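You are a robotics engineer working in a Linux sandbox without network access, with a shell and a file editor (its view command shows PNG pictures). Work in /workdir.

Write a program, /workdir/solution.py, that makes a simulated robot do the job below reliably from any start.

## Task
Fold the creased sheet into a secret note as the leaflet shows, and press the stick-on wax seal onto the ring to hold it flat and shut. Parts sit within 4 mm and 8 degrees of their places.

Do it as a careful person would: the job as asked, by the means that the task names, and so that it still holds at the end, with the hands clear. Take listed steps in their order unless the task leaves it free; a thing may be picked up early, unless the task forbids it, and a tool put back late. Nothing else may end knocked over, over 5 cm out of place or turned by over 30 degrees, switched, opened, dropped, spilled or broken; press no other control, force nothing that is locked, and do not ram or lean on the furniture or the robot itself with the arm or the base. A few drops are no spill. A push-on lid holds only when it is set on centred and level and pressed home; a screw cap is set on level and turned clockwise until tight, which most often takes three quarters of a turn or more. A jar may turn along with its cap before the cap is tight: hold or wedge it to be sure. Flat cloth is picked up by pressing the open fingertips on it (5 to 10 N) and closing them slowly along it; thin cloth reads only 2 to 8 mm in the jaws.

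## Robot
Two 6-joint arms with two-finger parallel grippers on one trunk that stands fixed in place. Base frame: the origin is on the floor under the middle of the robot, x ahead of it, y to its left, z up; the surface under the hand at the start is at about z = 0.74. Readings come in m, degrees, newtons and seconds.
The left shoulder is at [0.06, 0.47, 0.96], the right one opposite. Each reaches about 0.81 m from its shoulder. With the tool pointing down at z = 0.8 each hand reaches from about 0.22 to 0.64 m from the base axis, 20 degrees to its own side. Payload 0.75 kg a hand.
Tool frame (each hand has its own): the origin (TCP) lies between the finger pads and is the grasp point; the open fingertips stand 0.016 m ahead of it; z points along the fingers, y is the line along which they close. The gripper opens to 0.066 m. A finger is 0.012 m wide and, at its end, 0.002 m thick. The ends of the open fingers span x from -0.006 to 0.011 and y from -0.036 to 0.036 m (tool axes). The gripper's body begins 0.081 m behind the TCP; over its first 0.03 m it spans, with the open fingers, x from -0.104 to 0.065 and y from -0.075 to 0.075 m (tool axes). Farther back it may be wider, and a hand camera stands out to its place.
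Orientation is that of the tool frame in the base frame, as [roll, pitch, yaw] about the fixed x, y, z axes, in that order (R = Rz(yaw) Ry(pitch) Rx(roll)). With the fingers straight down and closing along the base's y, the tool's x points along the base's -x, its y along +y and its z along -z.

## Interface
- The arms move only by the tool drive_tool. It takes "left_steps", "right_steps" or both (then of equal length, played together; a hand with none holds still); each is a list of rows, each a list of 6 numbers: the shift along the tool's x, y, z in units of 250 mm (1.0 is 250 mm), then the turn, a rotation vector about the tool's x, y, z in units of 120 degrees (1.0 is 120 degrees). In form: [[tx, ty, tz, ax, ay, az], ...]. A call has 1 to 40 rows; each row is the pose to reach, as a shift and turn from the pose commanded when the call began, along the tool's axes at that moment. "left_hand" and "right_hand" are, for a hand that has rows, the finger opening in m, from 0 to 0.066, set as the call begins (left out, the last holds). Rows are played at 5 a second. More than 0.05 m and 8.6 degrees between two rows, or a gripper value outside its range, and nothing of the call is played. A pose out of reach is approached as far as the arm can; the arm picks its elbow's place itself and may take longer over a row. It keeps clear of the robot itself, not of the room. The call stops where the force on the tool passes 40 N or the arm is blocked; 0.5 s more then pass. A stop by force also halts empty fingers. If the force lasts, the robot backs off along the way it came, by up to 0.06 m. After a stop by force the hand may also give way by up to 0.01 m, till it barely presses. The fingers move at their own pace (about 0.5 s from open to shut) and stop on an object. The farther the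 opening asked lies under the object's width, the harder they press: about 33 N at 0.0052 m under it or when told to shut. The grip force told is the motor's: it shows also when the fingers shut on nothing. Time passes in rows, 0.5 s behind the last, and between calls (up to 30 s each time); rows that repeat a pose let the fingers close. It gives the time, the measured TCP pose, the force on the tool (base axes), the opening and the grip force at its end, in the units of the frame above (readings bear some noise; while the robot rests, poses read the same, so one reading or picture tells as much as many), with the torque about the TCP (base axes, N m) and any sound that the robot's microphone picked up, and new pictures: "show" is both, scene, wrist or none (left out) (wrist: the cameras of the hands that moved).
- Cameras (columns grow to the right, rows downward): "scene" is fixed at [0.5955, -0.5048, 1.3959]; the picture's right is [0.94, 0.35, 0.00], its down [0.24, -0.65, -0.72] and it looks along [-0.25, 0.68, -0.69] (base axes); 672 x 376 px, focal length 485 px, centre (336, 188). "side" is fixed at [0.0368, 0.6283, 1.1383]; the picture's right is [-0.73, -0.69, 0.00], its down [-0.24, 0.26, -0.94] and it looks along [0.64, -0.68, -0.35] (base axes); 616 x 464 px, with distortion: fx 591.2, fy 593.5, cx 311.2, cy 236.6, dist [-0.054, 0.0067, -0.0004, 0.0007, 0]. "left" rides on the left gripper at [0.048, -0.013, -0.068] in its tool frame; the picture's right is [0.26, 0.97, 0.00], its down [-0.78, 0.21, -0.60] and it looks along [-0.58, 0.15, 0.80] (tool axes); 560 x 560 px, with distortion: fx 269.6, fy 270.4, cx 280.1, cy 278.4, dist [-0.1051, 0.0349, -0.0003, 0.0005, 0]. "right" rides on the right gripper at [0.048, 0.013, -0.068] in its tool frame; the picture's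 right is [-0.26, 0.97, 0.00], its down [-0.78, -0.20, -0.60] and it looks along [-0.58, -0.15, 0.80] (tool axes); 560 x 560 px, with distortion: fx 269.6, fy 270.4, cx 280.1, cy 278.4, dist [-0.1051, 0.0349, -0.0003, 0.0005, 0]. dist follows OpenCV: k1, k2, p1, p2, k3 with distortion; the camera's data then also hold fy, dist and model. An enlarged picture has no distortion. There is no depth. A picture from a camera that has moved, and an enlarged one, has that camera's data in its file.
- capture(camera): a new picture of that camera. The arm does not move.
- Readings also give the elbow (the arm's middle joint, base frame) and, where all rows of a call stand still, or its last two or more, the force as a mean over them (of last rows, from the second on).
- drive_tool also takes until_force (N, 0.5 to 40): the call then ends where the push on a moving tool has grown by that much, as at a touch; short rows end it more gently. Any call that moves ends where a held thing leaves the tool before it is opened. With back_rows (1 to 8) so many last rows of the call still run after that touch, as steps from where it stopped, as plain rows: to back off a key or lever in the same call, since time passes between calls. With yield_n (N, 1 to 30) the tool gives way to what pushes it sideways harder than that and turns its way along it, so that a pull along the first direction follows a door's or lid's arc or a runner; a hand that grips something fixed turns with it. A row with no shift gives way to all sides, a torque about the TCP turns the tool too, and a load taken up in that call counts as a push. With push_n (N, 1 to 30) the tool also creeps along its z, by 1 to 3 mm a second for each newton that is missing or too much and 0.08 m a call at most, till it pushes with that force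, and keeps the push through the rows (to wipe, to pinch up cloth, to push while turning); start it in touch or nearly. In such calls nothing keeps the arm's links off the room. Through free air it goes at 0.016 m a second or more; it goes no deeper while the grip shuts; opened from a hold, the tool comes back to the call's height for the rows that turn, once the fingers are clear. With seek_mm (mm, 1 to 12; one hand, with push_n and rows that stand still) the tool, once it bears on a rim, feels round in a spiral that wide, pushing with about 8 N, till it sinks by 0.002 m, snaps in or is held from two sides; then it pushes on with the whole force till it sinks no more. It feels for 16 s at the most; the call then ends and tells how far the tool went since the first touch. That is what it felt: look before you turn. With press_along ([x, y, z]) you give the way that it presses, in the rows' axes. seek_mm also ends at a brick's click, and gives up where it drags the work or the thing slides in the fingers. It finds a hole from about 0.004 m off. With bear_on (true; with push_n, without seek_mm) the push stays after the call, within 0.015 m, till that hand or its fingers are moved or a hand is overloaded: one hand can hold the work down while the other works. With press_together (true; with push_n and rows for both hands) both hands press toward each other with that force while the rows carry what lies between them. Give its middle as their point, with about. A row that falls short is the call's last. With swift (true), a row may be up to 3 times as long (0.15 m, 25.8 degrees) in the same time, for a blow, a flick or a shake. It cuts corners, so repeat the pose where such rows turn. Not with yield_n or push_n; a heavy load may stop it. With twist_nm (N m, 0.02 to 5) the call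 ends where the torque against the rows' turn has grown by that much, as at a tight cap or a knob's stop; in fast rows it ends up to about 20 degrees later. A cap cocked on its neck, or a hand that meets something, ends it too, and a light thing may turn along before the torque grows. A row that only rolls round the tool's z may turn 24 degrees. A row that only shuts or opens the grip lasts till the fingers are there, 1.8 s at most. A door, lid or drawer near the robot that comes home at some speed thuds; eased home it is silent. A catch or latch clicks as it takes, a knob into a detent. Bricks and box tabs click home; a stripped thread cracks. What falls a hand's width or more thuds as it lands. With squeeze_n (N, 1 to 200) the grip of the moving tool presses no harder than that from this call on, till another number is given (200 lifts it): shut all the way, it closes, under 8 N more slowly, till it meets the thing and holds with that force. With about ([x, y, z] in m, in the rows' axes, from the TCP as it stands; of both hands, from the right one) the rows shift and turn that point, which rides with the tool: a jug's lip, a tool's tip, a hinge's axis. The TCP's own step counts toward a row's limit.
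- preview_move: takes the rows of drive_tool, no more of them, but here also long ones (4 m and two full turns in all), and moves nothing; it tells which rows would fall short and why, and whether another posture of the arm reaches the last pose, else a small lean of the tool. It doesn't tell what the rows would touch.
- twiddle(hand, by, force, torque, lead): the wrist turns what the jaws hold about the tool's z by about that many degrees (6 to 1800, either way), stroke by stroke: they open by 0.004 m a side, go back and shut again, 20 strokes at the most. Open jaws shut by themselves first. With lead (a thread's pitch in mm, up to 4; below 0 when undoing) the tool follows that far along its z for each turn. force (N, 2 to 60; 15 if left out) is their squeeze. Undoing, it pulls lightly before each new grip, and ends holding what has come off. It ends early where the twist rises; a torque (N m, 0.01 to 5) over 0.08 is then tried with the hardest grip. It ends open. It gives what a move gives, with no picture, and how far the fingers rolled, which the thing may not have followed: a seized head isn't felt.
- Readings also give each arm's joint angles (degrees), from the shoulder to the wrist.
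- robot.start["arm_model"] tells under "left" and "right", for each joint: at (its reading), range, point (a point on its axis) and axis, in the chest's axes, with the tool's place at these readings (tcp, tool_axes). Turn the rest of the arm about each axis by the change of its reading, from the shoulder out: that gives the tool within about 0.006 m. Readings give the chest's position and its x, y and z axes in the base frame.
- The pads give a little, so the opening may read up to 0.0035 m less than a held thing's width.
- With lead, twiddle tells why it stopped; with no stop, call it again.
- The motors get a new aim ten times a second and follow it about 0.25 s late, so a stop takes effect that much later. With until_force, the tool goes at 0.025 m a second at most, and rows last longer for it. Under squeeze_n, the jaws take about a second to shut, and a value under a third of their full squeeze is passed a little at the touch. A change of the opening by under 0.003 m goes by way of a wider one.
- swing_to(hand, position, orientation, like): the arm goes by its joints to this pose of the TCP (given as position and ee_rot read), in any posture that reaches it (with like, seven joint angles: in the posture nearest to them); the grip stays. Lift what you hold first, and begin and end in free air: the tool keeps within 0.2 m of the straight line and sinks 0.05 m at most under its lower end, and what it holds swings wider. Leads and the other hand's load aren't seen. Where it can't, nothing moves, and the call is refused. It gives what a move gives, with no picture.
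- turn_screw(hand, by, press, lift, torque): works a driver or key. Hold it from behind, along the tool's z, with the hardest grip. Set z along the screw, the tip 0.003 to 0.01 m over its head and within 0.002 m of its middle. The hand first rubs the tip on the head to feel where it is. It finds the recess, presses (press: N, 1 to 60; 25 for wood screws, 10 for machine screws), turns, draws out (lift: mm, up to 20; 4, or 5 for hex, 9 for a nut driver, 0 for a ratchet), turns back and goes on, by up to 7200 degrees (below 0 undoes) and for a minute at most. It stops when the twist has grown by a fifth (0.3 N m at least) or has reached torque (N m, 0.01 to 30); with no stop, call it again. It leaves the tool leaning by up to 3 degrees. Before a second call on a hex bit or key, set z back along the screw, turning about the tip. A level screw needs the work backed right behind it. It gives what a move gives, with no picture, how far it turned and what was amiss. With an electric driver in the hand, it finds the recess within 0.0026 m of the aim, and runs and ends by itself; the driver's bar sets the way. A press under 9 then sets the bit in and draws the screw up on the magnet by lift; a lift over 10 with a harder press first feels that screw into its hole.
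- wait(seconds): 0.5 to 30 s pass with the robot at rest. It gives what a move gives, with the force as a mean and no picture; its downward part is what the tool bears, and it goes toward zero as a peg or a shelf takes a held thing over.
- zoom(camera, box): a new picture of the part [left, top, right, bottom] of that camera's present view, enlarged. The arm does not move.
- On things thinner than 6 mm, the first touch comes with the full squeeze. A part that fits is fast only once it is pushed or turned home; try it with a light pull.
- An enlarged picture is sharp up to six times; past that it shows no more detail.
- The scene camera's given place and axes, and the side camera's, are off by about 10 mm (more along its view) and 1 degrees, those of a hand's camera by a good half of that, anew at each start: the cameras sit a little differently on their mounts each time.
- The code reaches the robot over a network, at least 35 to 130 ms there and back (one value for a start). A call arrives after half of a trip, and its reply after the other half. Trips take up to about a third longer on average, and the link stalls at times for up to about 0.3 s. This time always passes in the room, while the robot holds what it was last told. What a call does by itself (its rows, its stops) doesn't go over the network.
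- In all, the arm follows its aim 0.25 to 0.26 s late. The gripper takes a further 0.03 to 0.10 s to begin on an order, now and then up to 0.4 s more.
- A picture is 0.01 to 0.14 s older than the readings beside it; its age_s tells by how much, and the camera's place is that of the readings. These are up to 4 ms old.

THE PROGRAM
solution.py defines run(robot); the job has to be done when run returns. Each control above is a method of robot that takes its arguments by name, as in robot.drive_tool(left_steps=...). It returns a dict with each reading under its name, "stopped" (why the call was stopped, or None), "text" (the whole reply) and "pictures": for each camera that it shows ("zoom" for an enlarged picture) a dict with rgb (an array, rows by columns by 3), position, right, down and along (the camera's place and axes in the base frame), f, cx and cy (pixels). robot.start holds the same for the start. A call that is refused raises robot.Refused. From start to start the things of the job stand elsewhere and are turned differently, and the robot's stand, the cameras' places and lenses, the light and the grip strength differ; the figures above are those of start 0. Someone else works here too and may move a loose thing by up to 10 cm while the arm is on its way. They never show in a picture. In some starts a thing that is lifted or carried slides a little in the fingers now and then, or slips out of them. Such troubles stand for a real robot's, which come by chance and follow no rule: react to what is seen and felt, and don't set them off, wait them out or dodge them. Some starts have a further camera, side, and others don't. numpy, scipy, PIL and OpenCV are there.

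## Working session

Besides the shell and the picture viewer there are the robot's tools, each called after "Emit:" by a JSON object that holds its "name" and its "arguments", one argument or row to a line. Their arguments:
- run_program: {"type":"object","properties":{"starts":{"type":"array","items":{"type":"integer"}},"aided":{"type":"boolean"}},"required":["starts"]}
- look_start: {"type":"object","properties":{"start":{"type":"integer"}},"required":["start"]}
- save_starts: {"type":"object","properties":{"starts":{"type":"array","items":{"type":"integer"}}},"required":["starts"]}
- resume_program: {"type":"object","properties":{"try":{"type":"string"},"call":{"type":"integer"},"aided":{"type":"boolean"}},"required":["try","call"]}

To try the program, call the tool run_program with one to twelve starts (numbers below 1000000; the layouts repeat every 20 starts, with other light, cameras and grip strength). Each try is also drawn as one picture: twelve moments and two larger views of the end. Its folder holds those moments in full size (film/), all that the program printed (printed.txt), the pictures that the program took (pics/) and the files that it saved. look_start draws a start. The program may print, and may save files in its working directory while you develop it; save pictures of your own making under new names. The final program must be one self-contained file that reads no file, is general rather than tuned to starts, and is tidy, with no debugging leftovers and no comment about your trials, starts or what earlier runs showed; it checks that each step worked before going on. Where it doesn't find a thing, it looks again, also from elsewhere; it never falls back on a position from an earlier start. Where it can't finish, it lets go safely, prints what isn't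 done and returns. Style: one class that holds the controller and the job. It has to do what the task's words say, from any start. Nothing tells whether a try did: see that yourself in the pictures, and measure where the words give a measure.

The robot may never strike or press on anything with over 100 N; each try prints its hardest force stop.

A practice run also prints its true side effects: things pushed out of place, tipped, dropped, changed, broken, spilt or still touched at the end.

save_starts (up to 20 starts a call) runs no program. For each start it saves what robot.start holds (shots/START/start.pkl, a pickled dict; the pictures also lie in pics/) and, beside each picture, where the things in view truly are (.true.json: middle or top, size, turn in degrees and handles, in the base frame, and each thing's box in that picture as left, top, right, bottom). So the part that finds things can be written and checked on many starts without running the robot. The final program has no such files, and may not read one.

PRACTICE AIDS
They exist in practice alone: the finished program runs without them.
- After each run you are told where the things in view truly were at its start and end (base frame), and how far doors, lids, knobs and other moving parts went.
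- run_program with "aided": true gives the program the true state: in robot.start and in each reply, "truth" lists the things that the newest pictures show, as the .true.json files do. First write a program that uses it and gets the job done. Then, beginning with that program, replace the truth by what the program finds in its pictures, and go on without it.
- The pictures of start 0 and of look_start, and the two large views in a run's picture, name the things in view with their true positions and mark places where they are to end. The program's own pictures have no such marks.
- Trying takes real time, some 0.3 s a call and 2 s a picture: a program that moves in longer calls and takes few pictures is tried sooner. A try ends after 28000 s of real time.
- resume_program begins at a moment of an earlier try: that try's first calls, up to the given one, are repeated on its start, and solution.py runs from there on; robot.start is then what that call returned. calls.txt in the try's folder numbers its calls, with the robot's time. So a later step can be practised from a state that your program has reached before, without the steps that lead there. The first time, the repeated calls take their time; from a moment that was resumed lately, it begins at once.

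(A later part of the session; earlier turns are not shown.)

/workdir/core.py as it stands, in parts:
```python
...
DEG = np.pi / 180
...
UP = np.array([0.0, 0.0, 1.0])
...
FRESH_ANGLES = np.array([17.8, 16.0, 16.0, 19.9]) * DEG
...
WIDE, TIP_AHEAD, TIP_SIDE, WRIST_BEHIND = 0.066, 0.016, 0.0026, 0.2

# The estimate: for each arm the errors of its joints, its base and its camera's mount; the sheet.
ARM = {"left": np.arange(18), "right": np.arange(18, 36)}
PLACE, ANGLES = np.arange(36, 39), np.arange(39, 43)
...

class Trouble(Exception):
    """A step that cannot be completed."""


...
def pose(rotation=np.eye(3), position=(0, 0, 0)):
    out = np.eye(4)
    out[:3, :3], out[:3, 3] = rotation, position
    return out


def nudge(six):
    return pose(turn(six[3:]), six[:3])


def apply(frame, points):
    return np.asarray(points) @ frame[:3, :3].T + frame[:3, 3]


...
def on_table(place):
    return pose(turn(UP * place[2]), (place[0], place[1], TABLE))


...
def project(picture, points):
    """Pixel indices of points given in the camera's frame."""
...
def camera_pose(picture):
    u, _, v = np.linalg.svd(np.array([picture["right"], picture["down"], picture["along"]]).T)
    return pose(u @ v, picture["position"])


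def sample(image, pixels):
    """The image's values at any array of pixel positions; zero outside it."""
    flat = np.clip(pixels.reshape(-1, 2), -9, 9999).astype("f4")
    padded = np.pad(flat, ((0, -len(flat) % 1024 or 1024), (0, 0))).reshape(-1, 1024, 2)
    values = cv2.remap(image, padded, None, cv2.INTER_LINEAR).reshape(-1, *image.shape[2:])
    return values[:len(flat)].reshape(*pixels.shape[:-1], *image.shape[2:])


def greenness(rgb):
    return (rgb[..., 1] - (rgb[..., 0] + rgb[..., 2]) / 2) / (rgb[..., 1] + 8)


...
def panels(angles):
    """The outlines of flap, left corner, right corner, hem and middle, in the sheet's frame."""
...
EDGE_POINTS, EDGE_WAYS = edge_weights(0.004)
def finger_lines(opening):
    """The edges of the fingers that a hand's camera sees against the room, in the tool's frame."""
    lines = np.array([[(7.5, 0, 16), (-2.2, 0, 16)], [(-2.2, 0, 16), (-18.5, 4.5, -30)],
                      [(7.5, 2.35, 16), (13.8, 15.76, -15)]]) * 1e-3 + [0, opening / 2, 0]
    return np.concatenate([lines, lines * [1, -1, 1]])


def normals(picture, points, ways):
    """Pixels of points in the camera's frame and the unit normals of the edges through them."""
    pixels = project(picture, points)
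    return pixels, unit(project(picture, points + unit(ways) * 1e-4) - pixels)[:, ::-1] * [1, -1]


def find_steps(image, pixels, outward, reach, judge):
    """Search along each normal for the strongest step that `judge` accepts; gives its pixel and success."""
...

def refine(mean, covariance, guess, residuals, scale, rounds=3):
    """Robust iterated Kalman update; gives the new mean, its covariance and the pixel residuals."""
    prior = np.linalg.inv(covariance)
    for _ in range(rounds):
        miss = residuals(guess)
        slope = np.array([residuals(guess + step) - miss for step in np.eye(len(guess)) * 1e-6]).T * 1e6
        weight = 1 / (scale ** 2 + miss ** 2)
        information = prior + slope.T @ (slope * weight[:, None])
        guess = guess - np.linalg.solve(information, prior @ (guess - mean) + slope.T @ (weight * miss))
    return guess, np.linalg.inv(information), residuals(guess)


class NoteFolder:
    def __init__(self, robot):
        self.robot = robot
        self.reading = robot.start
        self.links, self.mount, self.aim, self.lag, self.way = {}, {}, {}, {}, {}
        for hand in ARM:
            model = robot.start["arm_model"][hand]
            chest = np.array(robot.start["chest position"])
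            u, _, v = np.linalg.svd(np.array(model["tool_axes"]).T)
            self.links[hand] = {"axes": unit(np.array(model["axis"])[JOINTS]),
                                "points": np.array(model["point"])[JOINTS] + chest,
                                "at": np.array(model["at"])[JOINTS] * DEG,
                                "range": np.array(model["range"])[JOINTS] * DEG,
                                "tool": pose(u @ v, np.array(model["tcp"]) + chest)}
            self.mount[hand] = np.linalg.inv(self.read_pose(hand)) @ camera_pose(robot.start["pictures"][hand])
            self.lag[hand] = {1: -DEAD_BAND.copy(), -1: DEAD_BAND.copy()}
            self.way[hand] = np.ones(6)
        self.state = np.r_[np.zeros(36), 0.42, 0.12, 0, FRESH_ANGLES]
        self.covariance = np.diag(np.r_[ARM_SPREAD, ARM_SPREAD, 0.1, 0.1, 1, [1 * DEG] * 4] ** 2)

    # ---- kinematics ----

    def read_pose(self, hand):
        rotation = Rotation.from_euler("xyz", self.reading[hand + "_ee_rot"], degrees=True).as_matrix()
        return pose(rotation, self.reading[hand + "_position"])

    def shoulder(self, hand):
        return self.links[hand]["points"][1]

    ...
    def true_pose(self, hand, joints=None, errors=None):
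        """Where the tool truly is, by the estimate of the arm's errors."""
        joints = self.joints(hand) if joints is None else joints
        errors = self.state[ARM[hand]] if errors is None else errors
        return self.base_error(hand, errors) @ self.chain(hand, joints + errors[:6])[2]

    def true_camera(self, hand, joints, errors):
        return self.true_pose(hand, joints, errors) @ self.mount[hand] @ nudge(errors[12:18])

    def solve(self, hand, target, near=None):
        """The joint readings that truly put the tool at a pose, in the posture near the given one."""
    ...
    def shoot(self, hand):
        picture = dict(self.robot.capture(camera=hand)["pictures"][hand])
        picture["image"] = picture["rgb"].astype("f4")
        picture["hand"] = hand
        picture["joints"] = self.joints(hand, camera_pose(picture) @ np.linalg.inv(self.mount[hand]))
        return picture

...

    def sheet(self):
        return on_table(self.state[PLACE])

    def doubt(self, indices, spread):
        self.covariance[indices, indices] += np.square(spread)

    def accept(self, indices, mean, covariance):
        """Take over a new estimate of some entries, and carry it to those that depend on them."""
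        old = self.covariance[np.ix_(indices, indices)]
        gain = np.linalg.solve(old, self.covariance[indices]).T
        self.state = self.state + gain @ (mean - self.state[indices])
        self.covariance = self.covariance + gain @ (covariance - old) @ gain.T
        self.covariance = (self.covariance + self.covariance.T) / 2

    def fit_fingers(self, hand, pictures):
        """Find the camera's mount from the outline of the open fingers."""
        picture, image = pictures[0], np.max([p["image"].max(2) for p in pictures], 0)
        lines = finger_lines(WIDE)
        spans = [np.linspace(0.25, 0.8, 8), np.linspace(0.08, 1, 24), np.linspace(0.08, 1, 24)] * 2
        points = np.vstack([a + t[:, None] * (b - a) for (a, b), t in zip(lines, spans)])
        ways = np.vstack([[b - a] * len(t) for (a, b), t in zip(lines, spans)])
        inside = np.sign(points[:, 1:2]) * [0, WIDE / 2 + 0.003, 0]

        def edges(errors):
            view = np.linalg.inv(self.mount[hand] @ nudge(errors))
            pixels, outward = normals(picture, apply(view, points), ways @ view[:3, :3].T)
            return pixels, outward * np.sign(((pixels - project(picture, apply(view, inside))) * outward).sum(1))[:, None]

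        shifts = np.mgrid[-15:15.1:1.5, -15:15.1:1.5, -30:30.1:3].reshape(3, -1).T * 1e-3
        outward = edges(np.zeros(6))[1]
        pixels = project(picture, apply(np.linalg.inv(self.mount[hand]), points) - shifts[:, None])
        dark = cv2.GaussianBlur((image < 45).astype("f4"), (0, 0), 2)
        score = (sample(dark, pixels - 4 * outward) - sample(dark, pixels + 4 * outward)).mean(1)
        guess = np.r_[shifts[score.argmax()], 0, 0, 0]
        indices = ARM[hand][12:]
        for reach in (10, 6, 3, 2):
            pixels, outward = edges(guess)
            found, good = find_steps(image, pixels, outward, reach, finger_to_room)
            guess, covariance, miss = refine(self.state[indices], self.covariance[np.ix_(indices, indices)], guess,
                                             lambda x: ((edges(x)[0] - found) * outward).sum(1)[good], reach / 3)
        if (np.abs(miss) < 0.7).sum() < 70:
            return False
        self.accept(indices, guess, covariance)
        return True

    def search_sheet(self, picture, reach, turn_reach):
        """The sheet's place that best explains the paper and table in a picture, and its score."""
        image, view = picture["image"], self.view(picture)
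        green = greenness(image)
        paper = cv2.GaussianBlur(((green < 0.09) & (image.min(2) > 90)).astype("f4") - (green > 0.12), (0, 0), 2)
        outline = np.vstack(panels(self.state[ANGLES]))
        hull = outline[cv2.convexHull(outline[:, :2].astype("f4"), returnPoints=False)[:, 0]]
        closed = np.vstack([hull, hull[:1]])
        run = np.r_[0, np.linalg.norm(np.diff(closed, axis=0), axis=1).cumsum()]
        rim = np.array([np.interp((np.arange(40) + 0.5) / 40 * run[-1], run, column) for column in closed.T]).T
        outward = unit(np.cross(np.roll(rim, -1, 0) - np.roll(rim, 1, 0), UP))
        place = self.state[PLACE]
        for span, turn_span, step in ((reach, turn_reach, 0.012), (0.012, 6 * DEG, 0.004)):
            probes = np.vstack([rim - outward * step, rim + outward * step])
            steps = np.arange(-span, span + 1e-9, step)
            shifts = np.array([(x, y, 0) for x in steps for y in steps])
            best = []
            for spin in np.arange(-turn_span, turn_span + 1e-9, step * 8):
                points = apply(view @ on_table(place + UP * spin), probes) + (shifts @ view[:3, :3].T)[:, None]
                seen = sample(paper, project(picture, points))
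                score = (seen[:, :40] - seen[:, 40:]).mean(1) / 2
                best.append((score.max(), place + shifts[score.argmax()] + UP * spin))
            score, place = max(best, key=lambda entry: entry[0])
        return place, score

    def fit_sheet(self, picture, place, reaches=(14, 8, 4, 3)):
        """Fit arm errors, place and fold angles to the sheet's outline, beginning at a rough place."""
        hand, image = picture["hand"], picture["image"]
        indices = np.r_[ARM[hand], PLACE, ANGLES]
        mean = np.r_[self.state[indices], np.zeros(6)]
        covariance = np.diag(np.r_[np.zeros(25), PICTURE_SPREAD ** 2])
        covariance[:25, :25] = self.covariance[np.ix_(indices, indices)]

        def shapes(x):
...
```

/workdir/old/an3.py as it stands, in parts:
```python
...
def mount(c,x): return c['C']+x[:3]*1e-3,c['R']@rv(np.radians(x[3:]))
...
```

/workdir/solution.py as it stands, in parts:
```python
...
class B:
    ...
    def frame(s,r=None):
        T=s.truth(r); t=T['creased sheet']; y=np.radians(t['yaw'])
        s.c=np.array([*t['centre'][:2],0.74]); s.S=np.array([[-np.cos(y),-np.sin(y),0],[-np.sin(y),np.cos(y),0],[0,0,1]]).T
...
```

```bash
cd /workdir; python3 - <<'E'
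s=open('core.py').read()
a=s.index("# The estimate: for each arm"); b=s.index("class Trouble")
s=s[:a]+'''# How far each arm may be off (six joints, its base, its camera's mount), and a single picture's pose.
HANDS = ("left", "right")
ARM_SPREAD = np.r_[np.array([1.5, 1.5, 1.5, 3, 2, 2]) * DEG, [0.006] * 3, [0.9 * DEG] * 3,
                   0.004, 0.004, 0.009, [0.6 * DEG] * 3]
PICTURE_SPREAD = np.r_[[0.0004] * 3, [0.1 * DEG] * 3]


'''+s[b:]
a=s.index("def refine("); b=s.index("class NoteFolder")
s=s[:a]+'''def slopes(function, x):
    value = function(x)
    return value, np.array([function(x + step) - value for step in np.eye(len(x)) * 1e-6]).T * 1e6


def refine(residuals, guess, spread, scale, rounds=3):
    """Robust least squares with a prior around zero; gives the solution, its residuals and weighted slopes."""
    prior = np.diag(np.asarray(spread) ** -2.0)
    for _ in range(rounds):
        miss, slope = slopes(residuals, guess)
        weight = 1 / (scale ** 2 + miss ** 2)
        guess = guess - np.linalg.solve(prior + slope.T @ (slope * weight[:, None]), prior @ guess + slope.T @ (weight * miss))
    return guess, residuals(guess), slope * np.sqrt(weight)[:, None]


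def condense(slope, miss, scale, noise):
    """Boil pixel residuals down to a few whitened rows, allowing for noise that all of them share."""
    basis, rows = np.linalg.qr(slope)
    white = np.linalg.inv(np.linalg.cholesky(np.eye(len(rows)) + (rows * noise ** 2) @ rows.T))
    return white @ rows, white @ basis.T @ (miss / np.hypot(scale, miss))


def unnudge(frame):
    return np.r_[frame[:3, 3], cv2.Rodrigues(frame[:3, :3])[0][:, 0] if np.trace(frame[:3, :3]) < 2.99
                 else (frame[[2, 0, 1], [1, 2, 0]] - frame[[1, 2, 0], [2, 0, 1]]) / 2]


'''+s[b:]
s=s.replace("for hand in ARM:","for hand in HANDS:")
a=s.index("        self.state = np.r_["); b=s.index("    # ---- kinematics")
s=s[:a]+'''        self.errors = {hand: np.zeros(18) for hand in HANDS}
        self.finger_fits, self.sightings, self.lays = {}, [], []
        self.lay = None

'''+s[b:]
s=s.replace("self.state[ARM[hand]]","self.errors[hand]")
a=s.index("    def sheet(self):"); b=s.index("    def fit_fingers")
s=s[:a]+'''    def sheet(self):
        return on_table(self.lay["now"][:3])

    def new_lay(self, values, spread):
        """Begin a new estimate of the sheet's place (x, y, turn) and its four fold angles."""
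        self.lay = {"now": np.array(values), "prior": np.array(values), "spread": np.array(spread)}
        self.lays.append(self.lay)

    def sighting_miss(self, sighting, x):
        camera = self.true_camera(sighting["hand"], sighting["joints"], x[:18])
        offset = unnudge(sighting["view"] @ np.linalg.inv(on_table(x[18:21])) @ camera)
        return sighting["rows"] @ np.r_[offset, x[21:] - sighting["angles"]] + sighting["rest"]

    def adjust(self, rounds=2):
        """Fit the arms' errors and every lay of the sheet to all pictures so far."""
        parts = [self.errors[hand] for hand in HANDS] + [lay["now"] for lay in self.lays]
        prior = np.concatenate([np.zeros(36)] + [lay["prior"] for lay in self.lays])
        spread = np.concatenate([ARM_SPREAD] * 2 + [lay["spread"] for lay in self.lays])
        for _ in range(rounds):
            x = np.concatenate(parts)
            information, pull = np.diag(spread ** -2.0), (x - prior) / spread ** 2
            terms = [(18 * HANDS.index(hand) + np.arange(12, 18), rows @ (self.errors[hand][12:] - at) + rest, rows, 1)
                     for hand, (at, rows, rest) in self.finger_fits.items()]
            for sighting in self.sightings:
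                indices = np.r_[18 * HANDS.index(sighting["hand"]) + np.arange(18), 36 + 7 * sighting["lay"] + np.arange(7)]
                miss, slope = slopes(lambda v: self.sighting_miss(sighting, v), x[indices])
                fresh = "strain" not in sighting
                sighting["strain"] = miss @ miss
                terms.append((indices, miss, slope, 1 if fresh else 1 / (1 + miss @ miss / 40)))
            for indices, miss, slope, weight in terms:
                information[np.ix_(indices, indices)] += weight * slope.T @ slope
                pull[indices] += weight * slope.T @ miss
            x -= np.linalg.solve(information, pull)
            for part, values in zip(parts, np.split(x, np.cumsum([len(part) for part in parts]))):
                part[:] = values
        self.covariance = np.linalg.inv(information)

'''+s[b:]
s=s.replace('''        indices = ARM[hand][12:]
''','')
a=s.index("            guess, covariance, miss = refine(self.state[indices]"); b=s.index("    def search_sheet")
s=s[:a]+'''            guess, miss, slope = refine(lambda x: ((edges(x)[0] - found) * outward).sum(1)[good],
                                        guess, ARM_SPREAD[12:], reach / 3)
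        if (np.abs(miss) < 0.7).sum() < 70:
            return False
        self.finger_fits[hand] = (guess, *condense(slope, miss, reach / 3, PICTURE_SPREAD / 2))
        return True

'''+s[b:]
s=s.replace("panels(self.state[ANGLES])",'panels(self.lay["now"][3:])').replace("place = self.state[PLACE]",'place = self.lay["now"][:3]')
a=s.index("    def fit_sheet")
s=s[:a]+'''    def fit_sheet(self, picture, place, angle_spread, reaches=(14, 8, 4, 3)):
        """Fit the camera's pose and the fold angles to the sheet's outline, beginning at a rough place."""
        image, first_view, first_angles = picture["image"], self.view(picture) @ on_table(place), self.lay["now"][3:].copy()
        spread = np.r_[[0.015] * 3, [3 * DEG] * 3, angle_spread * np.ones(4)]

        def shapes(x):
            view = np.linalg.inv(nudge(x[:6])) @ first_view
            return [apply(view, shape) for shape in panels(first_angles + x[6:])]

        guess = np.zeros(10)
        for reach in reaches:
            outlines = shapes(guess)
            points = EDGE_POINTS @ np.vstack(outlines)
            pixels, outward = normals(picture, points, EDGE_WAYS @ np.vstack(outlines))
            cover = np.zeros(image.shape[:2], "f4")
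            for outline in outlines:
                ring = np.linspace(outline, np.roll(outline, -1, 0), 24, endpoint=False, axis=1).reshape(-1, 3)
                cv2.fillPoly(cover, [np.clip(project(picture, ring[ring[:, 2] > 0.01]), -3000, 3000).round().astype("i4")], 1)
            side = (sample(cover, pixels - 3 * outward) - sample(cover, pixels + 3 * outward)).round()
            outward = outward * side[:, None]
            found, good = find_steps(image, pixels, outward, reach, paper_to_table)
            shown = (side != 0) & (points[:, 2] > 0.03) & (np.abs(pixels - 280) < 270).all(1)
            good &= shown
            if good.sum() < 25:
                return None

            def residuals(x):
                return ((project(picture, EDGE_POINTS[good] @ np.vstack(shapes(x))) - found[good]) * outward[good]).sum(1)

            guess, miss, _ = refine(residuals, guess, spread, reach / 5)
        first_view, first_angles = np.linalg.inv(nudge(guess[:6])) @ first_view, first_angles + guess[6:]
        miss, slope = slopes(residuals, np.zeros(10))
        rows, rest = condense(slope / np.hypot(0.6, miss)[:, None], miss, 0.6, np.r_[PICTURE_SPREAD, [0.1 * DEG] * 4])
        inner, outer = sample(image, pixels - 4 * outward), sample(image, pixels + 4 * outward)
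        close = np.zeros(len(good), bool)
        close[good] = np.abs(miss) < 0.8
        wrong = shown & ((greenness(inner) > 0.12) | (good & ~close))
        self.dbg = (pixels, shown, close, wrong)
        return {"hand": picture["hand"], "joints": picture["joints"], "view": first_view, "angles": first_angles,
                "rows": rows, "rest": rest, "lay": len(self.lays) - 1, "count": close.sum(),
                "share": close.sum() / (close.sum() + wrong.sum()), "miss": np.median(np.abs(miss))}
'''
open('core.py','w').write(s)
E
cat > t1.py <<'E'
import pickle,sys,time
from core import *
np.set_printoptions(precision=2,suppress=True,linewidth=170)
class R:
    def capture(s,camera): return s.cur
for run in sys.argv[1:]:
    D=pickle.load(open(f'runs/{run}/data.pkl','rb')); r=R(); r.start=pickle.load(open('shots/%s/start.pkl'%run.split('start')[1],'rb')); f=NoteFolder(r)
    pics={'left':[],'right':[]}
    f.new_lay(np.r_[.42,.12,0,FRESH_ANGLES],np.r_[.2,.2,3,[1*DEG]*4])
    for i,d in enumerate(D[1:]):
        h=d['hand']; r.cur=f.reading=d; p=f.shoot(h); t=time.time()
        pics[h].append(p)
        if len(pics[h])==4: print('fingers',f.fit_fingers(h,pics[h]),f.finger_fits[h][0]*1e3,f.errors[h][12:]*1e3)
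        if i==0:
            pl,sc=f.search_sheet(p,0.2,np.pi/2); fits=[f.fit_sheet(p,pl+UP*np.pi*k,DEG) for k in (0,1)]
            k=int(np.argmax([o['count'] for o in fits])); f.lay['now'][:3]=f.lay['prior'][:3]=pl+UP*np.pi*k; o=fits[k]
        else:
            pl,sc=f.search_sheet(p,0.048,12*DEG); o=f.fit_sheet(p,pl,DEG)
        if o is None: print('none',sc); continue
        tip=lambda:apply(np.linalg.inv(f.sheet())@f.true_pose(h,p['joints']),[0,0,.016])
        a=tip()
        if o['share']>0.8: f.sightings.append(o); f.adjust(3)
        print(h[0],'%.2f n %d share %.2f miss %.2f str %.1f'%(sc,o['count'],o['share'],o['miss'],o.get('strain',-1)),'dtip',(tip()-a)*1e3,f.lay['now'][3:]/DEG,'%.1fs'%(time.time()-t))
    print(f.lay['now'][:3]*[1e3,1e3,1/DEG],[t for t in D[-1]['truth'] if t['name']=='creased sheet'])
    print(np.array([s['strain'] for s in f.sightings]))
    for h in HANDS: print(f.errors[h]/ARM_SPREAD,f.errors[h][12:]*1e3)
    pickle.dump((f.sightings,f.errors,f.lay),open(f'runs/{run}/s.pkl','wb'))
E
python3 t1.py 013_start9 013_start12
```

```text
l 0.33 n 101 share 0.94 miss 0.11 str 5.1 dtip [ 7.48 12.35 -2.79] [18.11 16.   15.53 20.09] 0.2s
l 0.33 n 125 share 0.95 miss 0.11 str 10.0 dtip [-7.18  7.13 -5.76] [18.01 16.   15.77 20.06] 0.1s
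l 0.36 n 174 share 0.96 miss 0.08 str 49.8 dtip [24.15  1.67  2.64] [17.71 16.   16.63 19.78] 0.1s
fingers True [ 5.89 -4.76 21.77  2.99 10.24 -6.02] [10.55 -1.7  13.88  7.16  9.28  3.77]
l 0.33 n 180 share 0.96 miss 0.07 str 0.6 dtip [-6.82  6.05  1.12] [17.85 16.   16.62 19.81] 0.3s
l 0.41 n 193 share 0.97 miss 0.06 str 0.4 dtip [-0.09  0.06 -0.05] [17.89 16.02 16.66 19.88] 0.1s
l 0.45 n 202 share 0.96 miss 0.06 str 0.7 dtip [ 0.12  0.92 -0.13] [17.88 16.26 16.61 19.85] 0.1s
l 0.40 n 196 share 0.95 miss 0.07 str 1.5 dtip [0.29 0.32 0.2 ] [17.84 16.24 16.57 19.94] 0.1s
l 0.52 n 225 share 0.96 miss 0.08 str 0.5 dtip [ 0.1  -0.01  0.11] [17.85 16.27 16.54 19.95] 0.1s
l 0.37 n 192 share 0.96 miss 0.06 str 1.3 dtip [ 0.07  0.17 -0.04] [17.81 16.28 16.49 19.96] 0.1s
l 0.33 n 146 share 0.96 miss 0.06 str 1.9 dtip [0.12 0.05 0.06] [17.85 16.28 16.48 19.93] 0.2s
l 0.31 n 144 share 0.96 miss 0.08 str 1.5 dtip [0.07 0.03 0.01] [17.83 16.27 16.42 19.92] 0.2s
l 0.36 n 158 share 0.95 miss 0.06 str 0.3 dtip [0.01 0.01 0.01] [17.85 16.29 16.4  19.91] 0.2s
l 0.40 n 184 share 0.99 miss 0.06 str 0.6 dtip [ 0.01  0.04 -0.01] [17.88 16.29 16.42 19.9 ] 0.2s
l 0.28 n 102 share 0.94 miss 0.07 str 1.2 dtip [-0.11  0.03 -0.12] [17.9  16.29 16.42 19.89] 0.2s
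l 0.26 n 109 share 0.96 miss 0.06 str 0.8 dtip [-0.01  0.01  0.01] [17.93 16.27 16.45 19.88] 0.2s
l 0.37 n 173 share 0.82 miss 0.10 str 8.1 dtip [ 0.04 -0.1   0.1 ] [17.91 16.27 16.46 19.89] 0.2s
l 0.28 n 148 share 0.93 miss 0.06 str 0.2 dtip [0.01 0.   0.01] [17.91 16.25 16.46 19.89] 0.2s
l 0.30 n 145 share 0.96 miss 0.07 str 0.5 dtip [ 0.01 -0.03  0.01] [17.9  16.25 16.47 19.89] 0.2s
l 0.37 n 137 share 1.00 miss 0.05 str 0.7 dtip [0.04 0.02 0.04] [17.91 16.25 16.46 19.88] 0.2s
l 0.29 n 136 share 0.99 miss 0.06 str 0.8 dtip [ 0.01 -0.01  0.05] [17.91 16.25 16.46 19.88] 0.2s
r 0.29 n 138 share 0.99 miss 0.06 str 0.2 dtip [-12.73  -5.6   -8.43] [17.91 16.25 16.46 19.86] 0.2s
r 0.40 n 141 share 0.99 miss 0.06 str 2.2 dtip [-4.54 -1.21  3.34] [17.89 16.24 16.46 19.91] 0.3s
r 0.33 n 137 share 0.99 miss 0.05 str 2.3 dtip [-0.95 -0.31  1.23] [17.88 16.24 16.44 19.87] 0.3s
fingers True [  3.1   -3.07   6.6   16.3   17.83 -13.65] [ 5.94 -3.55  1.79 16.49  7.78 -5.39]
r 0.30 n 146 share 0.88 miss 0.09 str 3.3 dtip [ 1.72 -4.51  0.93] [17.87 16.21 16.43 19.84] 0.4s
r 0.37 n 150 share 0.99 miss 0.08 str 19.6 dtip [-0.96  0.27  0.77] [17.84 16.24 16.41 19.83] 0.3s
r 0.52 n 194 share 0.98 miss 0.07 str 46.8 dtip [-0.4   0.66  0.57] [17.84 16.27 16.41 19.83] 0.3s
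r 0.49 n 172 share 0.99 miss 0.06 str 55.4 dtip [-1.2   1.08  0.68] [17.81 16.25 16.44 19.89] 0.3s
r 0.36 n 152 share 0.96 miss 0.06 str 20.9 dtip [-0.6   0.53  0.34] [17.78 16.23 16.42 19.95] 0.3s
r 0.38 n 128 share 0.96 miss 0.06 str 29.0 dtip [0.18 1.09 0.53] [17.79 16.21 16.45 19.92] 0.3s
r 0.45 n 144 share 0.97 miss 0.06 str 20.7 dtip [-0.58  0.79  0.21] [17.82 16.21 16.49 19.89] 0.3s
r 0.46 n 158 share 0.99 miss 0.08 str 10.0 dtip [0.22 0.56 0.33] [17.83 16.22 16.5  19.91] 0.4s
r 0.53 n 172 share 0.97 miss 0.07 str 7.4 dtip [ 0.41  0.53 -0.02] [17.84 16.2  16.52 19.93] 0.4s
r 0.40 n 123 share 0.98 miss 0.05 str 1.9 dtip [-0.04  0.06  0.01] [17.85 16.2  16.52 19.92] 0.4s
r 0.50 n 190 share 0.95 miss 0.07 str 15.5 dtip [ 0.1   0.16 -0.18] [17.82 16.21 16.52 19.94] 0.4s
r 0.48 n 219 share 0.97 miss 0.10 str 20.9 dtip [ 0.28 -0.17 -0.35] [17.8  16.2  16.51 19.94] 0.4s
r 0.47 n 219 share 0.97 miss 0.10 str 13.2 dtip [ 0.18 -0.17 -0.28] [17.77 16.2  16.48 19.94] 0.4s
r 0.45 n 220 share 0.99 miss 0.08 str 26.9 dtip [ 0.06  0.02 -0.  ] [17.75 16.2  16.46 19.95] 0.4s
r 0.48 n 217 share 0.96 miss 0.10 str 3.5 dtip [ 0.03  0.02 -0.04] [17.71 16.21 16.44 19.95] 0.4s
r 0.46 n 221 share 0.97 miss 0.11 str 9.2 dtip [ 0.01 -0.03 -0.05] [17.68 16.2  16.42 19.95] 0.4s
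r 0.40 n 203 share 0.97 miss 0.12 str 6.2 dtip [0.13 0.18 0.07] [17.68 16.2  16.41 19.96] 0.4s
[425.4  103.17 -24.14] [{'name': 'creased sheet', 'centre': [0.424, 0.106, 0.74], 'size': [0.279, 0.092, 0.0], 'yaw': -24.0, 'tilt': 0, 'foot_top_z': [0.74, 0.74]}]
[1733.12  406.95    1.99    1.23    1.24    0.72    0.47    0.53    0.46    1.51    1.33    0.85    1.38    1.88    1.41    7.4     0.28    0.46    1.26    1.31   31.33
   14.04   20.63   20.84   13.97    6.71   10.1    11.67   12.39   14.23   16.35    7.59    3.4    17.33   11.3    11.37   27.43    2.81    9.59    6.2 ]
[-0.41 -0.04  0.29  0.76 -0.15  0.13  0.26 -0.31  0.2   0.1  -0.17  0.25  1.5  -1.22  2.39  0.6   0.93 -0.55] [ 5.98 -4.9  21.53  6.32  9.74 -5.79]
[ 0.65 -0.69  0.02 -1.66  0.01 -2.29 -0.26  0.31  0.   -0.61  0.82  0.39  1.21 -1.05  0.58  1.56  1.22 -1.31] [  4.85  -4.19   5.19  16.36  12.76 -13.72]
l 0.32 n 112 share 1.00 miss 0.06 str 0.0 dtip [-12.05  -7.65   5.52] [17.8  16.   16.   19.89] 0.2s
l 0.52 n 170 share 0.99 miss 0.07 str 0.4 dtip [-4.12  2.45 -4.  ] [17.72 15.71 16.   20.06] 0.1s
l 0.32 n 121 share 0.92 miss 0.06 str 1.3 dtip [-3.63  0.06 -0.27] [17.57 15.85 16.   20.04] 0.1s
fingers True [-3.41 -4.25 -5.68  9.9  -0.48 -0.4 ] [-0.26 -4.18 -5.13 11.46  2.78 -0.51]
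l 0.37 n 119 share 0.98 miss 0.11 str 2.2 dtip [-1.61 -1.99 -2.51] [17.55 15.9  15.77 20.05] 0.2s
l 0.63 n 201 share 0.99 miss 0.09 str 3.5 dtip [-0.23  0.28  0.04] [17.78 16.12 15.97 20.08] 0.1s
l 0.62 n 192 share 0.98 miss 0.08 str 1.3 dtip [-0.02  0.02 -0.03] [17.84 16.16 15.99 20.08] 0.1s
l 0.45 n 158 share 0.95 miss 0.11 str 2.4 dtip [-0.26  0.11 -0.41] [17.75 16.16 16.02 20.12] 0.1s
l 0.54 n 181 share 0.98 miss 0.10 str 0.9 dtip [-0.04  0.06  0.04] [17.75 16.16 16.   20.11] 0.1s
l 0.32 n 59 share 0.80 miss 0.30 str -1.0 dtip [0. 0. 0.] [17.75 16.16 16.   20.11] 0.0s
l 0.21 n 97 share 0.91 miss 0.06 str 5.5 dtip [0.08 0.1  0.11] [17.77 16.17 16.03 20.1 ] 0.1s
l 0.22 n 84 share 0.93 miss 0.06 str 2.0 dtip [-0.    0.02  0.05] [17.74 16.15 16.   20.08] 0.2s
l 0.29 n 113 share 0.81 miss 0.08 str 3.2 dtip [-0.   -0.03  0.04] [17.72 16.12 15.96 20.05] 0.2s
l 0.42 n 153 share 0.97 miss 0.10 str 3.8 dtip [ 0.05 -0.02 -0.02] [17.73 16.09 15.99 20.05] 0.2s
l 0.24 n 89 share 0.99 miss 0.07 str 1.1 dtip [-0.04 -0.04 -0.05] [17.73 16.08 15.97 20.02] 0.2s
l 0.19 n 24 share 0.56 miss 0.29 str -1.0 dtip [0. 0. 0.] [17.73 16.08 15.97 20.02] 0.0s
l 0.26 n 155 share 0.93 miss 0.12 str 82.8 dtip [-0.22  0.23  0.21] [17.7  16.03 16.1  19.99] 0.2s
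l 0.30 n 86 share 0.75 miss 0.31 str -1.0 dtip [0. 0. 0.] [17.7  16.03 16.1  19.99] 0.0s
l 0.30 n 91 share 0.98 miss 0.07 str 1444.9 dtip [ 0.07 -0.05 -0.02] [17.7  16.03 16.09 19.99] 0.2s
l 0.25 n 118 share 0.98 miss 0.07 str 1167.7 dtip [-0.1  -0.22 -0.11] [17.69 16.01 16.07 19.98] 0.2s
l 0.20 n 94 share 0.96 miss 0.10 str 1470.8 dtip [ 0.05 -0.03 -0.01] [17.66 16.06 16.04 19.98] 0.2s
r 0.30 n 86 share 0.87 miss 0.25 str 27.9 dtip [-4.95  9.99  0.1 ] [17.66 16.01 16.05 19.97] 0.2s
r 0.30 n 131 share 0.97 miss 0.07 str 69.3 dtip [-10.21 -34.51 -20.59] [17.6  16.13 16.03 19.98] 0.2s
r 0.30 n 165 share 0.93 miss 0.09 str 93.0 dtip [ 4.78  3.08 12.59] [17.5  16.27 15.97 19.97] 0.2s
fingers True [ -4.79  -4.78   3.32   4.25  21.84 -26.67] [ 2.24 -5.4  -5.56  4.28  0.54 -4.81]
r 0.34 n 180 share 0.88 miss 0.12 str 109.6 dtip [10.02 -3.12  1.18] [17.39 16.33 15.91 19.97] 0.4s
r 0.37 n 146 share 0.95 miss 0.07 str 43.3 dtip [-0.78 -0.74  0.53] [17.33 16.45 15.89 19.98] 0.3s
r 0.55 n 178 share 0.96 miss 0.07 str 45.5 dtip [-1.62 -0.89  0.43] [17.33 16.51 15.89 19.97] 0.3s
r 0.40 n 134 share 0.97 miss 0.08 str 103.9 dtip [-1.58 -1.    0.52] [17.26 16.68 15.84 19.94] 0.3s
r 0.47 n 150 share 0.95 miss 0.07 str 62.9 dtip [-1.37 -0.89  0.06] [17.17 16.82 15.8  19.95] 0.3s
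r 0.44 n 151 share 0.99 miss 0.07 str 147.1 dtip [-0.91  0.37  0.5 ] [17.11 16.78 15.82 19.96] 0.3s
r 0.57 n 180 share 0.99 miss 0.07 str 86.0 dtip [-0.7  -0.13  0.03] [17.07 16.76 15.87 19.96] 0.3s
r 0.63 n 191 share 0.99 miss 0.06 str 37.1 dtip [-0.58  0.43  0.36] [16.99 16.78 15.86 19.97] 0.3s
r 0.32 n 139 share 0.97 miss 0.10 str 41.0 dtip [ 0.39  0.83 -0.19] [16.9  16.75 15.8  19.93] 0.3s
r 0.26 n 106 share 0.98 miss 0.06 str 34.3 dtip [-0.17 -0.19 -0.12] [16.81 16.81 15.8  19.95] 0.3s
r 0.37 n 158 share 0.96 miss 0.08 str 54.2 dtip [ 0.85  0.47 -0.78] [16.68 16.81 15.77 19.97] 0.3s
r 0.49 n 174 share 0.96 miss 0.10 str 75.9 dtip [ 0.26  0.14 -0.33] [16.53 16.84 15.64 19.97] 0.4s
r 0.49 n 178 share 0.95 miss 0.12 str 58.0 dtip [ 0.3   0.02 -0.4 ] [16.37 16.87 15.55 19.99] 0.4s
r 0.48 n 166 share 0.93 miss 0.12 str 54.3 dtip [ 0.17 -0.04 -0.33] [16.21 16.9  15.49 20.01] 0.4s
r 0.47 n 165 share 0.92 miss 0.13 str 46.7 dtip [ 0.09 -0.07 -0.29] [16.04 16.93 15.45 20.03] 0.4s
r 0.49 n 175 share 0.94 miss 0.10 str 41.9 dtip [ 0.09 -0.   -0.26] [15.89 16.95 15.43 20.06] 0.4s
r 0.48 n 167 share 0.91 miss 0.11 str 62.0 dtip [ 0.13 -0.04 -0.31] [15.77 16.97 15.42 20.07] 0.4s
[458.48  40.75 266.36] [{'name': 'creased sheet', 'centre': [0.471, 0.048, 0.74], 'size': [0.279, 0.092, 0.0], 'yaw': -95.0, 'tilt': 0, 'foot_top_z': [0.74, 0.74]}]
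[   6.4    36.78    8.83   23.4    60.79   49.8    56.97   31.78   17.96   18.23   18.32   74.      6.83  240.57 1477.91 1108.97 1121.57  899.47   18.58   52.1    80.37
   17.49    3.79   22.26    8.78   91.73   55.8    31.87   24.29   16.18   22.54   39.84   29.53   32.5    33.38   35.31   61.97]
[ 0.7  -0.09  0.29  0.23 -0.37  1.    0.11  1.6  -0.8  -0.   -0.8  -0.42 -0.81 -1.07 -0.63  0.97  0.02 -0.02] [-3.24 -4.27 -5.69 10.11  0.25 -0.18]
[ 1.16 -0.99  0.6  -1.76  0.27 -0.47 -0.11 -1.59  0.74 -1.08  0.75  0.69 -0.87 -1.45  0.21  0.63  1.72 -2.48] [ -3.46  -5.81   1.88   6.61  17.99 -26.01]
```

```bash
cd /workdir; cat > t2.py <<'E'
import pickle,sys,time
from core import *
np.set_printoptions(precision=2,suppress=True,linewidth=170)
class R:
    def capture(s,camera): return s.cur
for run in sys.argv[1:]:
    D=pickle.load(open(f'runs/{run}/data.pkl','rb')); r=R(); r.start=pickle.load(open('shots/%s/start.pkl'%run.split('start')[1],'rb')); f=NoteFolder(r)
    for i,d in enumerate(D[1:]):
        h=d['hand']; r.cur=f.reading=d; p=f.shoot(h)
        T={t['name']:t for t in d['truth']}
        ok=f.fit_fingers(h,[p])
        if i%2==0: print(i,h[0],unnudge(np.linalg.inv(f.mount[h])@np.linalg.inv(f.read_pose(h))@camera_pose(p))*1e3,T.get('creased sheet',{}).get('centre'),T.get('creased sheet',{}).get('yaw'),f.finger_fits[h][0]*1e3 if ok else None)
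E
python3 t2.py 013_start9 013_start12; cat runs/013_start9/solution.py | tail -25
```

```text
0 l [ 0.41  0.41  0.05  0.77 -1.58  0.25] [0.424, 0.106, 0.74] -24.0 [ 5.84 -4.8  21.78  2.45 10.74 -6.4 ]
2 l [ 0.56  0.58  0.09  0.85 -2.36 -0.21] [0.424, 0.106, 0.74] -24.0 [ 5.76 -4.79 21.8   3.13 11.76 -6.11]
4 l [ 0.3   0.05 -0.06 -0.89 -0.46  1.17] [0.424, 0.106, 0.74] -24.0 [ 5.79 -4.76 21.76  3.16 11.41 -6.53]
6 l [ 0.13 -0.06  0.09  0.25 -0.15  1.  ] [0.424, 0.106, 0.74] -24.0 [ 6.08 -4.83 21.84  3.1   7.95 -5.17]
8 l [ 0.36  0.04 -0.17  1.58 -0.27  1.81] [0.424, 0.106, 0.74] -24.0 [ 6.09 -4.56 21.91  6.74  8.28 -6.25]
10 l [ 0.23  0.26 -0.04  1.89 -0.1   1.52] [0.424, 0.106, 0.74] -24.0 [ 6.17 -4.53 21.8   6.27  7.75 -5.63]
12 l [-0.27 -0.22 -0.2   0.61  1.3   0.89] [0.424, 0.106, 0.74] -24.0 [ 5.85 -4.87 21.85  1.88 10.91 -5.66]
14 l [ 0.16 -0.25 -0.01  0.09  0.42  1.23] [0.424, 0.106, 0.74] -24.0 None
16 l [ 0.01 -0.28  0.06 -1.24  0.71  1.65] [0.424, 0.106, 0.74] -24.0 [ 6.05 -4.82 21.82  2.86  8.42 -5.46]
18 l [ 0.63  0.24 -0.08 -0.11 -1.78  0.51] [0.424, 0.106, 0.74] -24.0 [ 5.79 -4.79 21.79  2.71 11.41 -6.03]
20 r [ 0.12  0.57  0.41  1.78  0.51 -2.63] [0.424, 0.106, 0.74] -24.0 None
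22 r [-0.05  0.44  0.17  1.45  0.55 -1.14] [0.424, 0.106, 0.74] -24.0 [  3.08  -3.08   6.6   16.28  17.97 -13.92]
24 r [ 0.06  0.13  0.39  1.62 -0.65 -1.09] [0.424, 0.106, 0.74] -24.0 [ 7.12 -1.84  1.08 14.69  0.8   2.98]
26 r [-0.72  0.02 -0.25 -0.59  1.39 -0.62] [0.424, 0.106, 0.74] -24.0 [ 7.24 -1.86  1.12 14.16 -0.7   3.26]
28 r [-0.3  -0.09 -0.36  0.09  1.01  0.69] [0.424, 0.106, 0.74] -24.0 [ 7.19 -1.9   1.14 13.98 -0.43  2.79]
30 r [-0.55  0.04  0.08  1.07  0.1  -1.12] [0.424, 0.106, 0.74] -24.0 [ 7.18 -1.94  1.15 13.27 -0.31  3.03]
32 r [-0.14 -0.25 -0.14  0.79  1.09 -1.33] [0.424, 0.106, 0.74] -24.0 [ 7.21 -1.88  1.1  14.11 -0.24  3.74]
34 r [-0.23  0.01 -0.15  1.13 -0.04 -1.25] [0.424, 0.106, 0.74] -24.0 [ 7.25 -1.99  1.17 12.73 -0.94  2.99]
36 r [-0.26 -0.16 -0.2  -0.34  1.27 -1.65] [0.424, 0.106, 0.74] -24.0 [ 7.27 -1.99  1.21 12.96 -1.09  2.92]
38 r [-0.16 -0.14 -0.09 -0.37  1.04 -1.43] [0.424, 0.106, 0.74] -24.0 [ 7.24 -1.95  1.18 13.42 -0.72  2.98]
0 l [ 0.31  0.31  0.04 -0.11 -2.28  0.58] [0.467, 0.042, 0.74] -92.0 [-3.23 -4.16 -5.85  9.98 -2.44 -0.38]
2 l [ 0.27  0.39 -0.26  0.57 -3.49  0.11] [0.467, 0.042, 0.74] -92.0 [-3.45 -4.31 -5.7   9.   -0.14 -0.81]
4 l [-0.37  0.49 -0.07  1.53 -1.16  1.31] [0.467, 0.042, 0.74] -92.0 [-3.41 -4.09 -5.75 11.35 -0.6  -0.13]
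6 l [ 0.33  0.32 -0.48  0.29 -2.13  0.89] [0.467, 0.042, 0.74] -92.0 [-3.34 -4.19 -5.78  9.95 -1.17 -0.03]
8 l [ 0.12  0.37 -0.15  1.06 -1.6   0.82] [0.467, 0.042, 0.74] -92.0 [-3.39 -4.24 -5.67  9.96 -0.53  0.27]
10 l [-0.12  0.51 -0.08  1.98 -2.03  2.06] [0.467, 0.042, 0.74] -92.0 [-3.45 -4.18 -5.75 10.26 -0.33 -0.44]
12 l [ 0.12  0.35 -0.05  0.18 -1.8   0.47] [0.467, 0.042, 0.74] -92.0 [-3.31 -4.28 -5.73  9.21 -1.36  0.13]
14 l [-0.06  0.14 -0.21 -0.59 -1.05  0.74] [0.467, 0.042, 0.74] -92.0 [-3.35 -4.24 -5.73  9.76 -1.16 -0.35]
16 l [-0.1   0.58 -0.34  0.38 -2.9   1.07] [0.479, 0.042, 0.74] -93.0 None
18 l [-0.13  0.6   0.15  0.23 -3.76 -0.86] [0.483, 0.044, 0.74] -94.0 [-3.4  -4.2  -5.74  9.96 -0.34  0.23]
20 r [ 0.87  0.16  0.39 -1.11 -2.3  -3.15] [0.471, 0.048, 0.74] -95.0 [ 0.35 -3.57 -4.02  1.32 -5.5  -3.91]
22 r [ 0.82 -0.12 -0.1  -3.35 -2.54 -2.85] [0.471, 0.048, 0.74] -95.0 [ -4.82  -4.76   3.31   4.44  21.88 -27.02]
24 r [ 0.55 -0.09  0.05 -2.83 -3.14 -1.65] [0.471, 0.048, 0.74] -95.0 [ 0.24 -3.61 -3.99  1.25 -4.3  -3.37]
26 r [ 0.09  0.04 -0.44 -1.94 -1.07 -0.16] [0.471, 0.048, 0.74] -95.0 [ 0.3  -3.55 -4.    1.67 -5.02 -3.64]
28 r [-0.19  0.38  0.17 -0.03 -0.63 -0.09] [0.471, 0.048, 0.74] -95.0 [ 0.09 -3.44 -4.05  2.94 -3.15 -4.07]
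30 r [-0.29  0.18  0.41 -0.17  0.17 -1.  ] [0.471, 0.048, 0.74] -95.0 [ 0.1  -3.55 -4.01  1.64 -3.3  -4.14]
32 r [ 0.01 -0.04 -0.07 -1.01 -0.34 -0.85] [0.471, 0.048, 0.74] -95.0 [ 0.27 -3.54 -3.95  2.11 -4.73 -3.49]
34 r [ 0.11  0.04 -0.2  -2.26 -1.46 -0.58] [0.471, 0.048, 0.74] -95.0 [ 0.18 -3.57 -3.96  1.77 -3.87 -3.88]
36 r [-0.03 -0.02 -0.19 -2.05 -0.79 -0.03] [0.471, 0.048, 0.74] -95.0 [ 0.24 -3.58 -3.94  1.81 -4.45 -3.79]
38 r [ 0.2  -0.14 -0.15 -1.24 -0.42 -0.03] [0.471, 0.048, 0.74] -95.0 [ 0.16 -3.63 -3.96  1.07 -3.6  -3.55]
    def tip(s,uvz,R): return (s.c+s.S@np.array(uvz)-R@np.array([0.0025,0,0.016]),R)
    def spat(s,uvz,R,w=0.066):
        sg=-np.sign(R[2,1])
        return (s.c+s.S@np.array(uvz)-R@np.array([0.0,sg*(w/2+0.001),0.016]),R)
    def press(s,h,n,rows=8,**kw):
        p,R=s.cmd[h]
        r=s.go(h,[(p,R)]*rows,push_n=n,press_along=[float(x) for x in R.T@[0,0,-1]],**kw)
        print('   ',[l for l in r['text'].split('\n') if not any(k in l for k in ('position','ee_rot','torque','gripper_w','grasp','joint','elbow','chest','contact_f'))])
        s.cmd[h]=s.pose(h)
        return r
def run(robot):
    b=B(robot); b.frame(); data=[robot.start]; rng=np.random.default_rng(1)
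    park={'left':np.array([0.3,0.36,0.98]),'right':np.array([0.3,-0.3,0.98])}
    for h,o in (('left','right'),('right','left')):
        b.go(o,[(b.cmd[o][0]+[0,0,0.03],DOWN),(park[o],DOWN)],v=False) if h=='left' else b.go(o,[(np.array([0.36,0.2,0.95]),b.cmd[o][1]),(park[o],DOWN)],v=False)
        s=1 if h=='left' else -1
        for k in range(20):
            az=-s*(55+rng.uniform(-35,35)); lean=rng.choice([0,0,20,35,45]) if h=='left' else rng.choice([20,30,40,45])
            roll=(k%10-4.5)*22*(1 if k<10 else -1)
            R=b.tool(az,lean,roll); d=rng.uniform(0.16,0.27)
            look=R@np.array([-0.3,0,0.95]); cam=b.c+[rng.uniform(-.03,.03),rng.uniform(-.03,.03),0]-look*d
            p=cam-R@np.array([0.048,0,-0.068]); p[2]=max(p[2],0.82); p[0]=np.clip(p[0],0.3,0.47)
            r=b.go(h,[(p,R)]*3,show='wrist',v=False); r['hand']=h; r['cmd']=(p,R); data.append(r)
            if r['stopped']: print(h,k,r['stopped'])
    pickle.dump(data,open('data.pkl','wb'))
```

```bash
cd /workdir; cat > t2.py <<'E'
import pickle,sys,time
from core import *
np.set_printoptions(precision=2,suppress=True,linewidth=170)
class R:
    def capture(s,camera): return s.cur
ims=[]
for run in sys.argv[1:]:
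    D=pickle.load(open(f'runs/{run}/data.pkl','rb')); r=R(); r.start=pickle.load(open('shots/%s/start.pkl'%run.split('start')[1],'rb')); f=NoteFolder(r)
    for i in (22,24,30):
        d=D[1+i]
        h=d['hand']; r.cur=f.reading=d; p=f.shoot(h)
        ok=f.fit_fingers(h,[p]); im=(255*(p['image']/255)**0.6).astype('u1').copy()
        V=np.linalg.inv(f.mount[h]@nudge(f.finger_fits[h][0]))
        for a,b in finger_lines(WIDE):
            for u in project(p,apply(V,np.linspace(a,b,12))): cv2.circle(im,tuple(u.round().astype(int)),1,(255,0,0),-1)
        ims.append(im)
cv2.imwrite('pics/m.png',np.vstack([np.hstack(ims[:3]),np.hstack(ims[3:])])[...,::-1])
E
python3 t2.py 013_start9 013_start12
```

```text
(no output)
```

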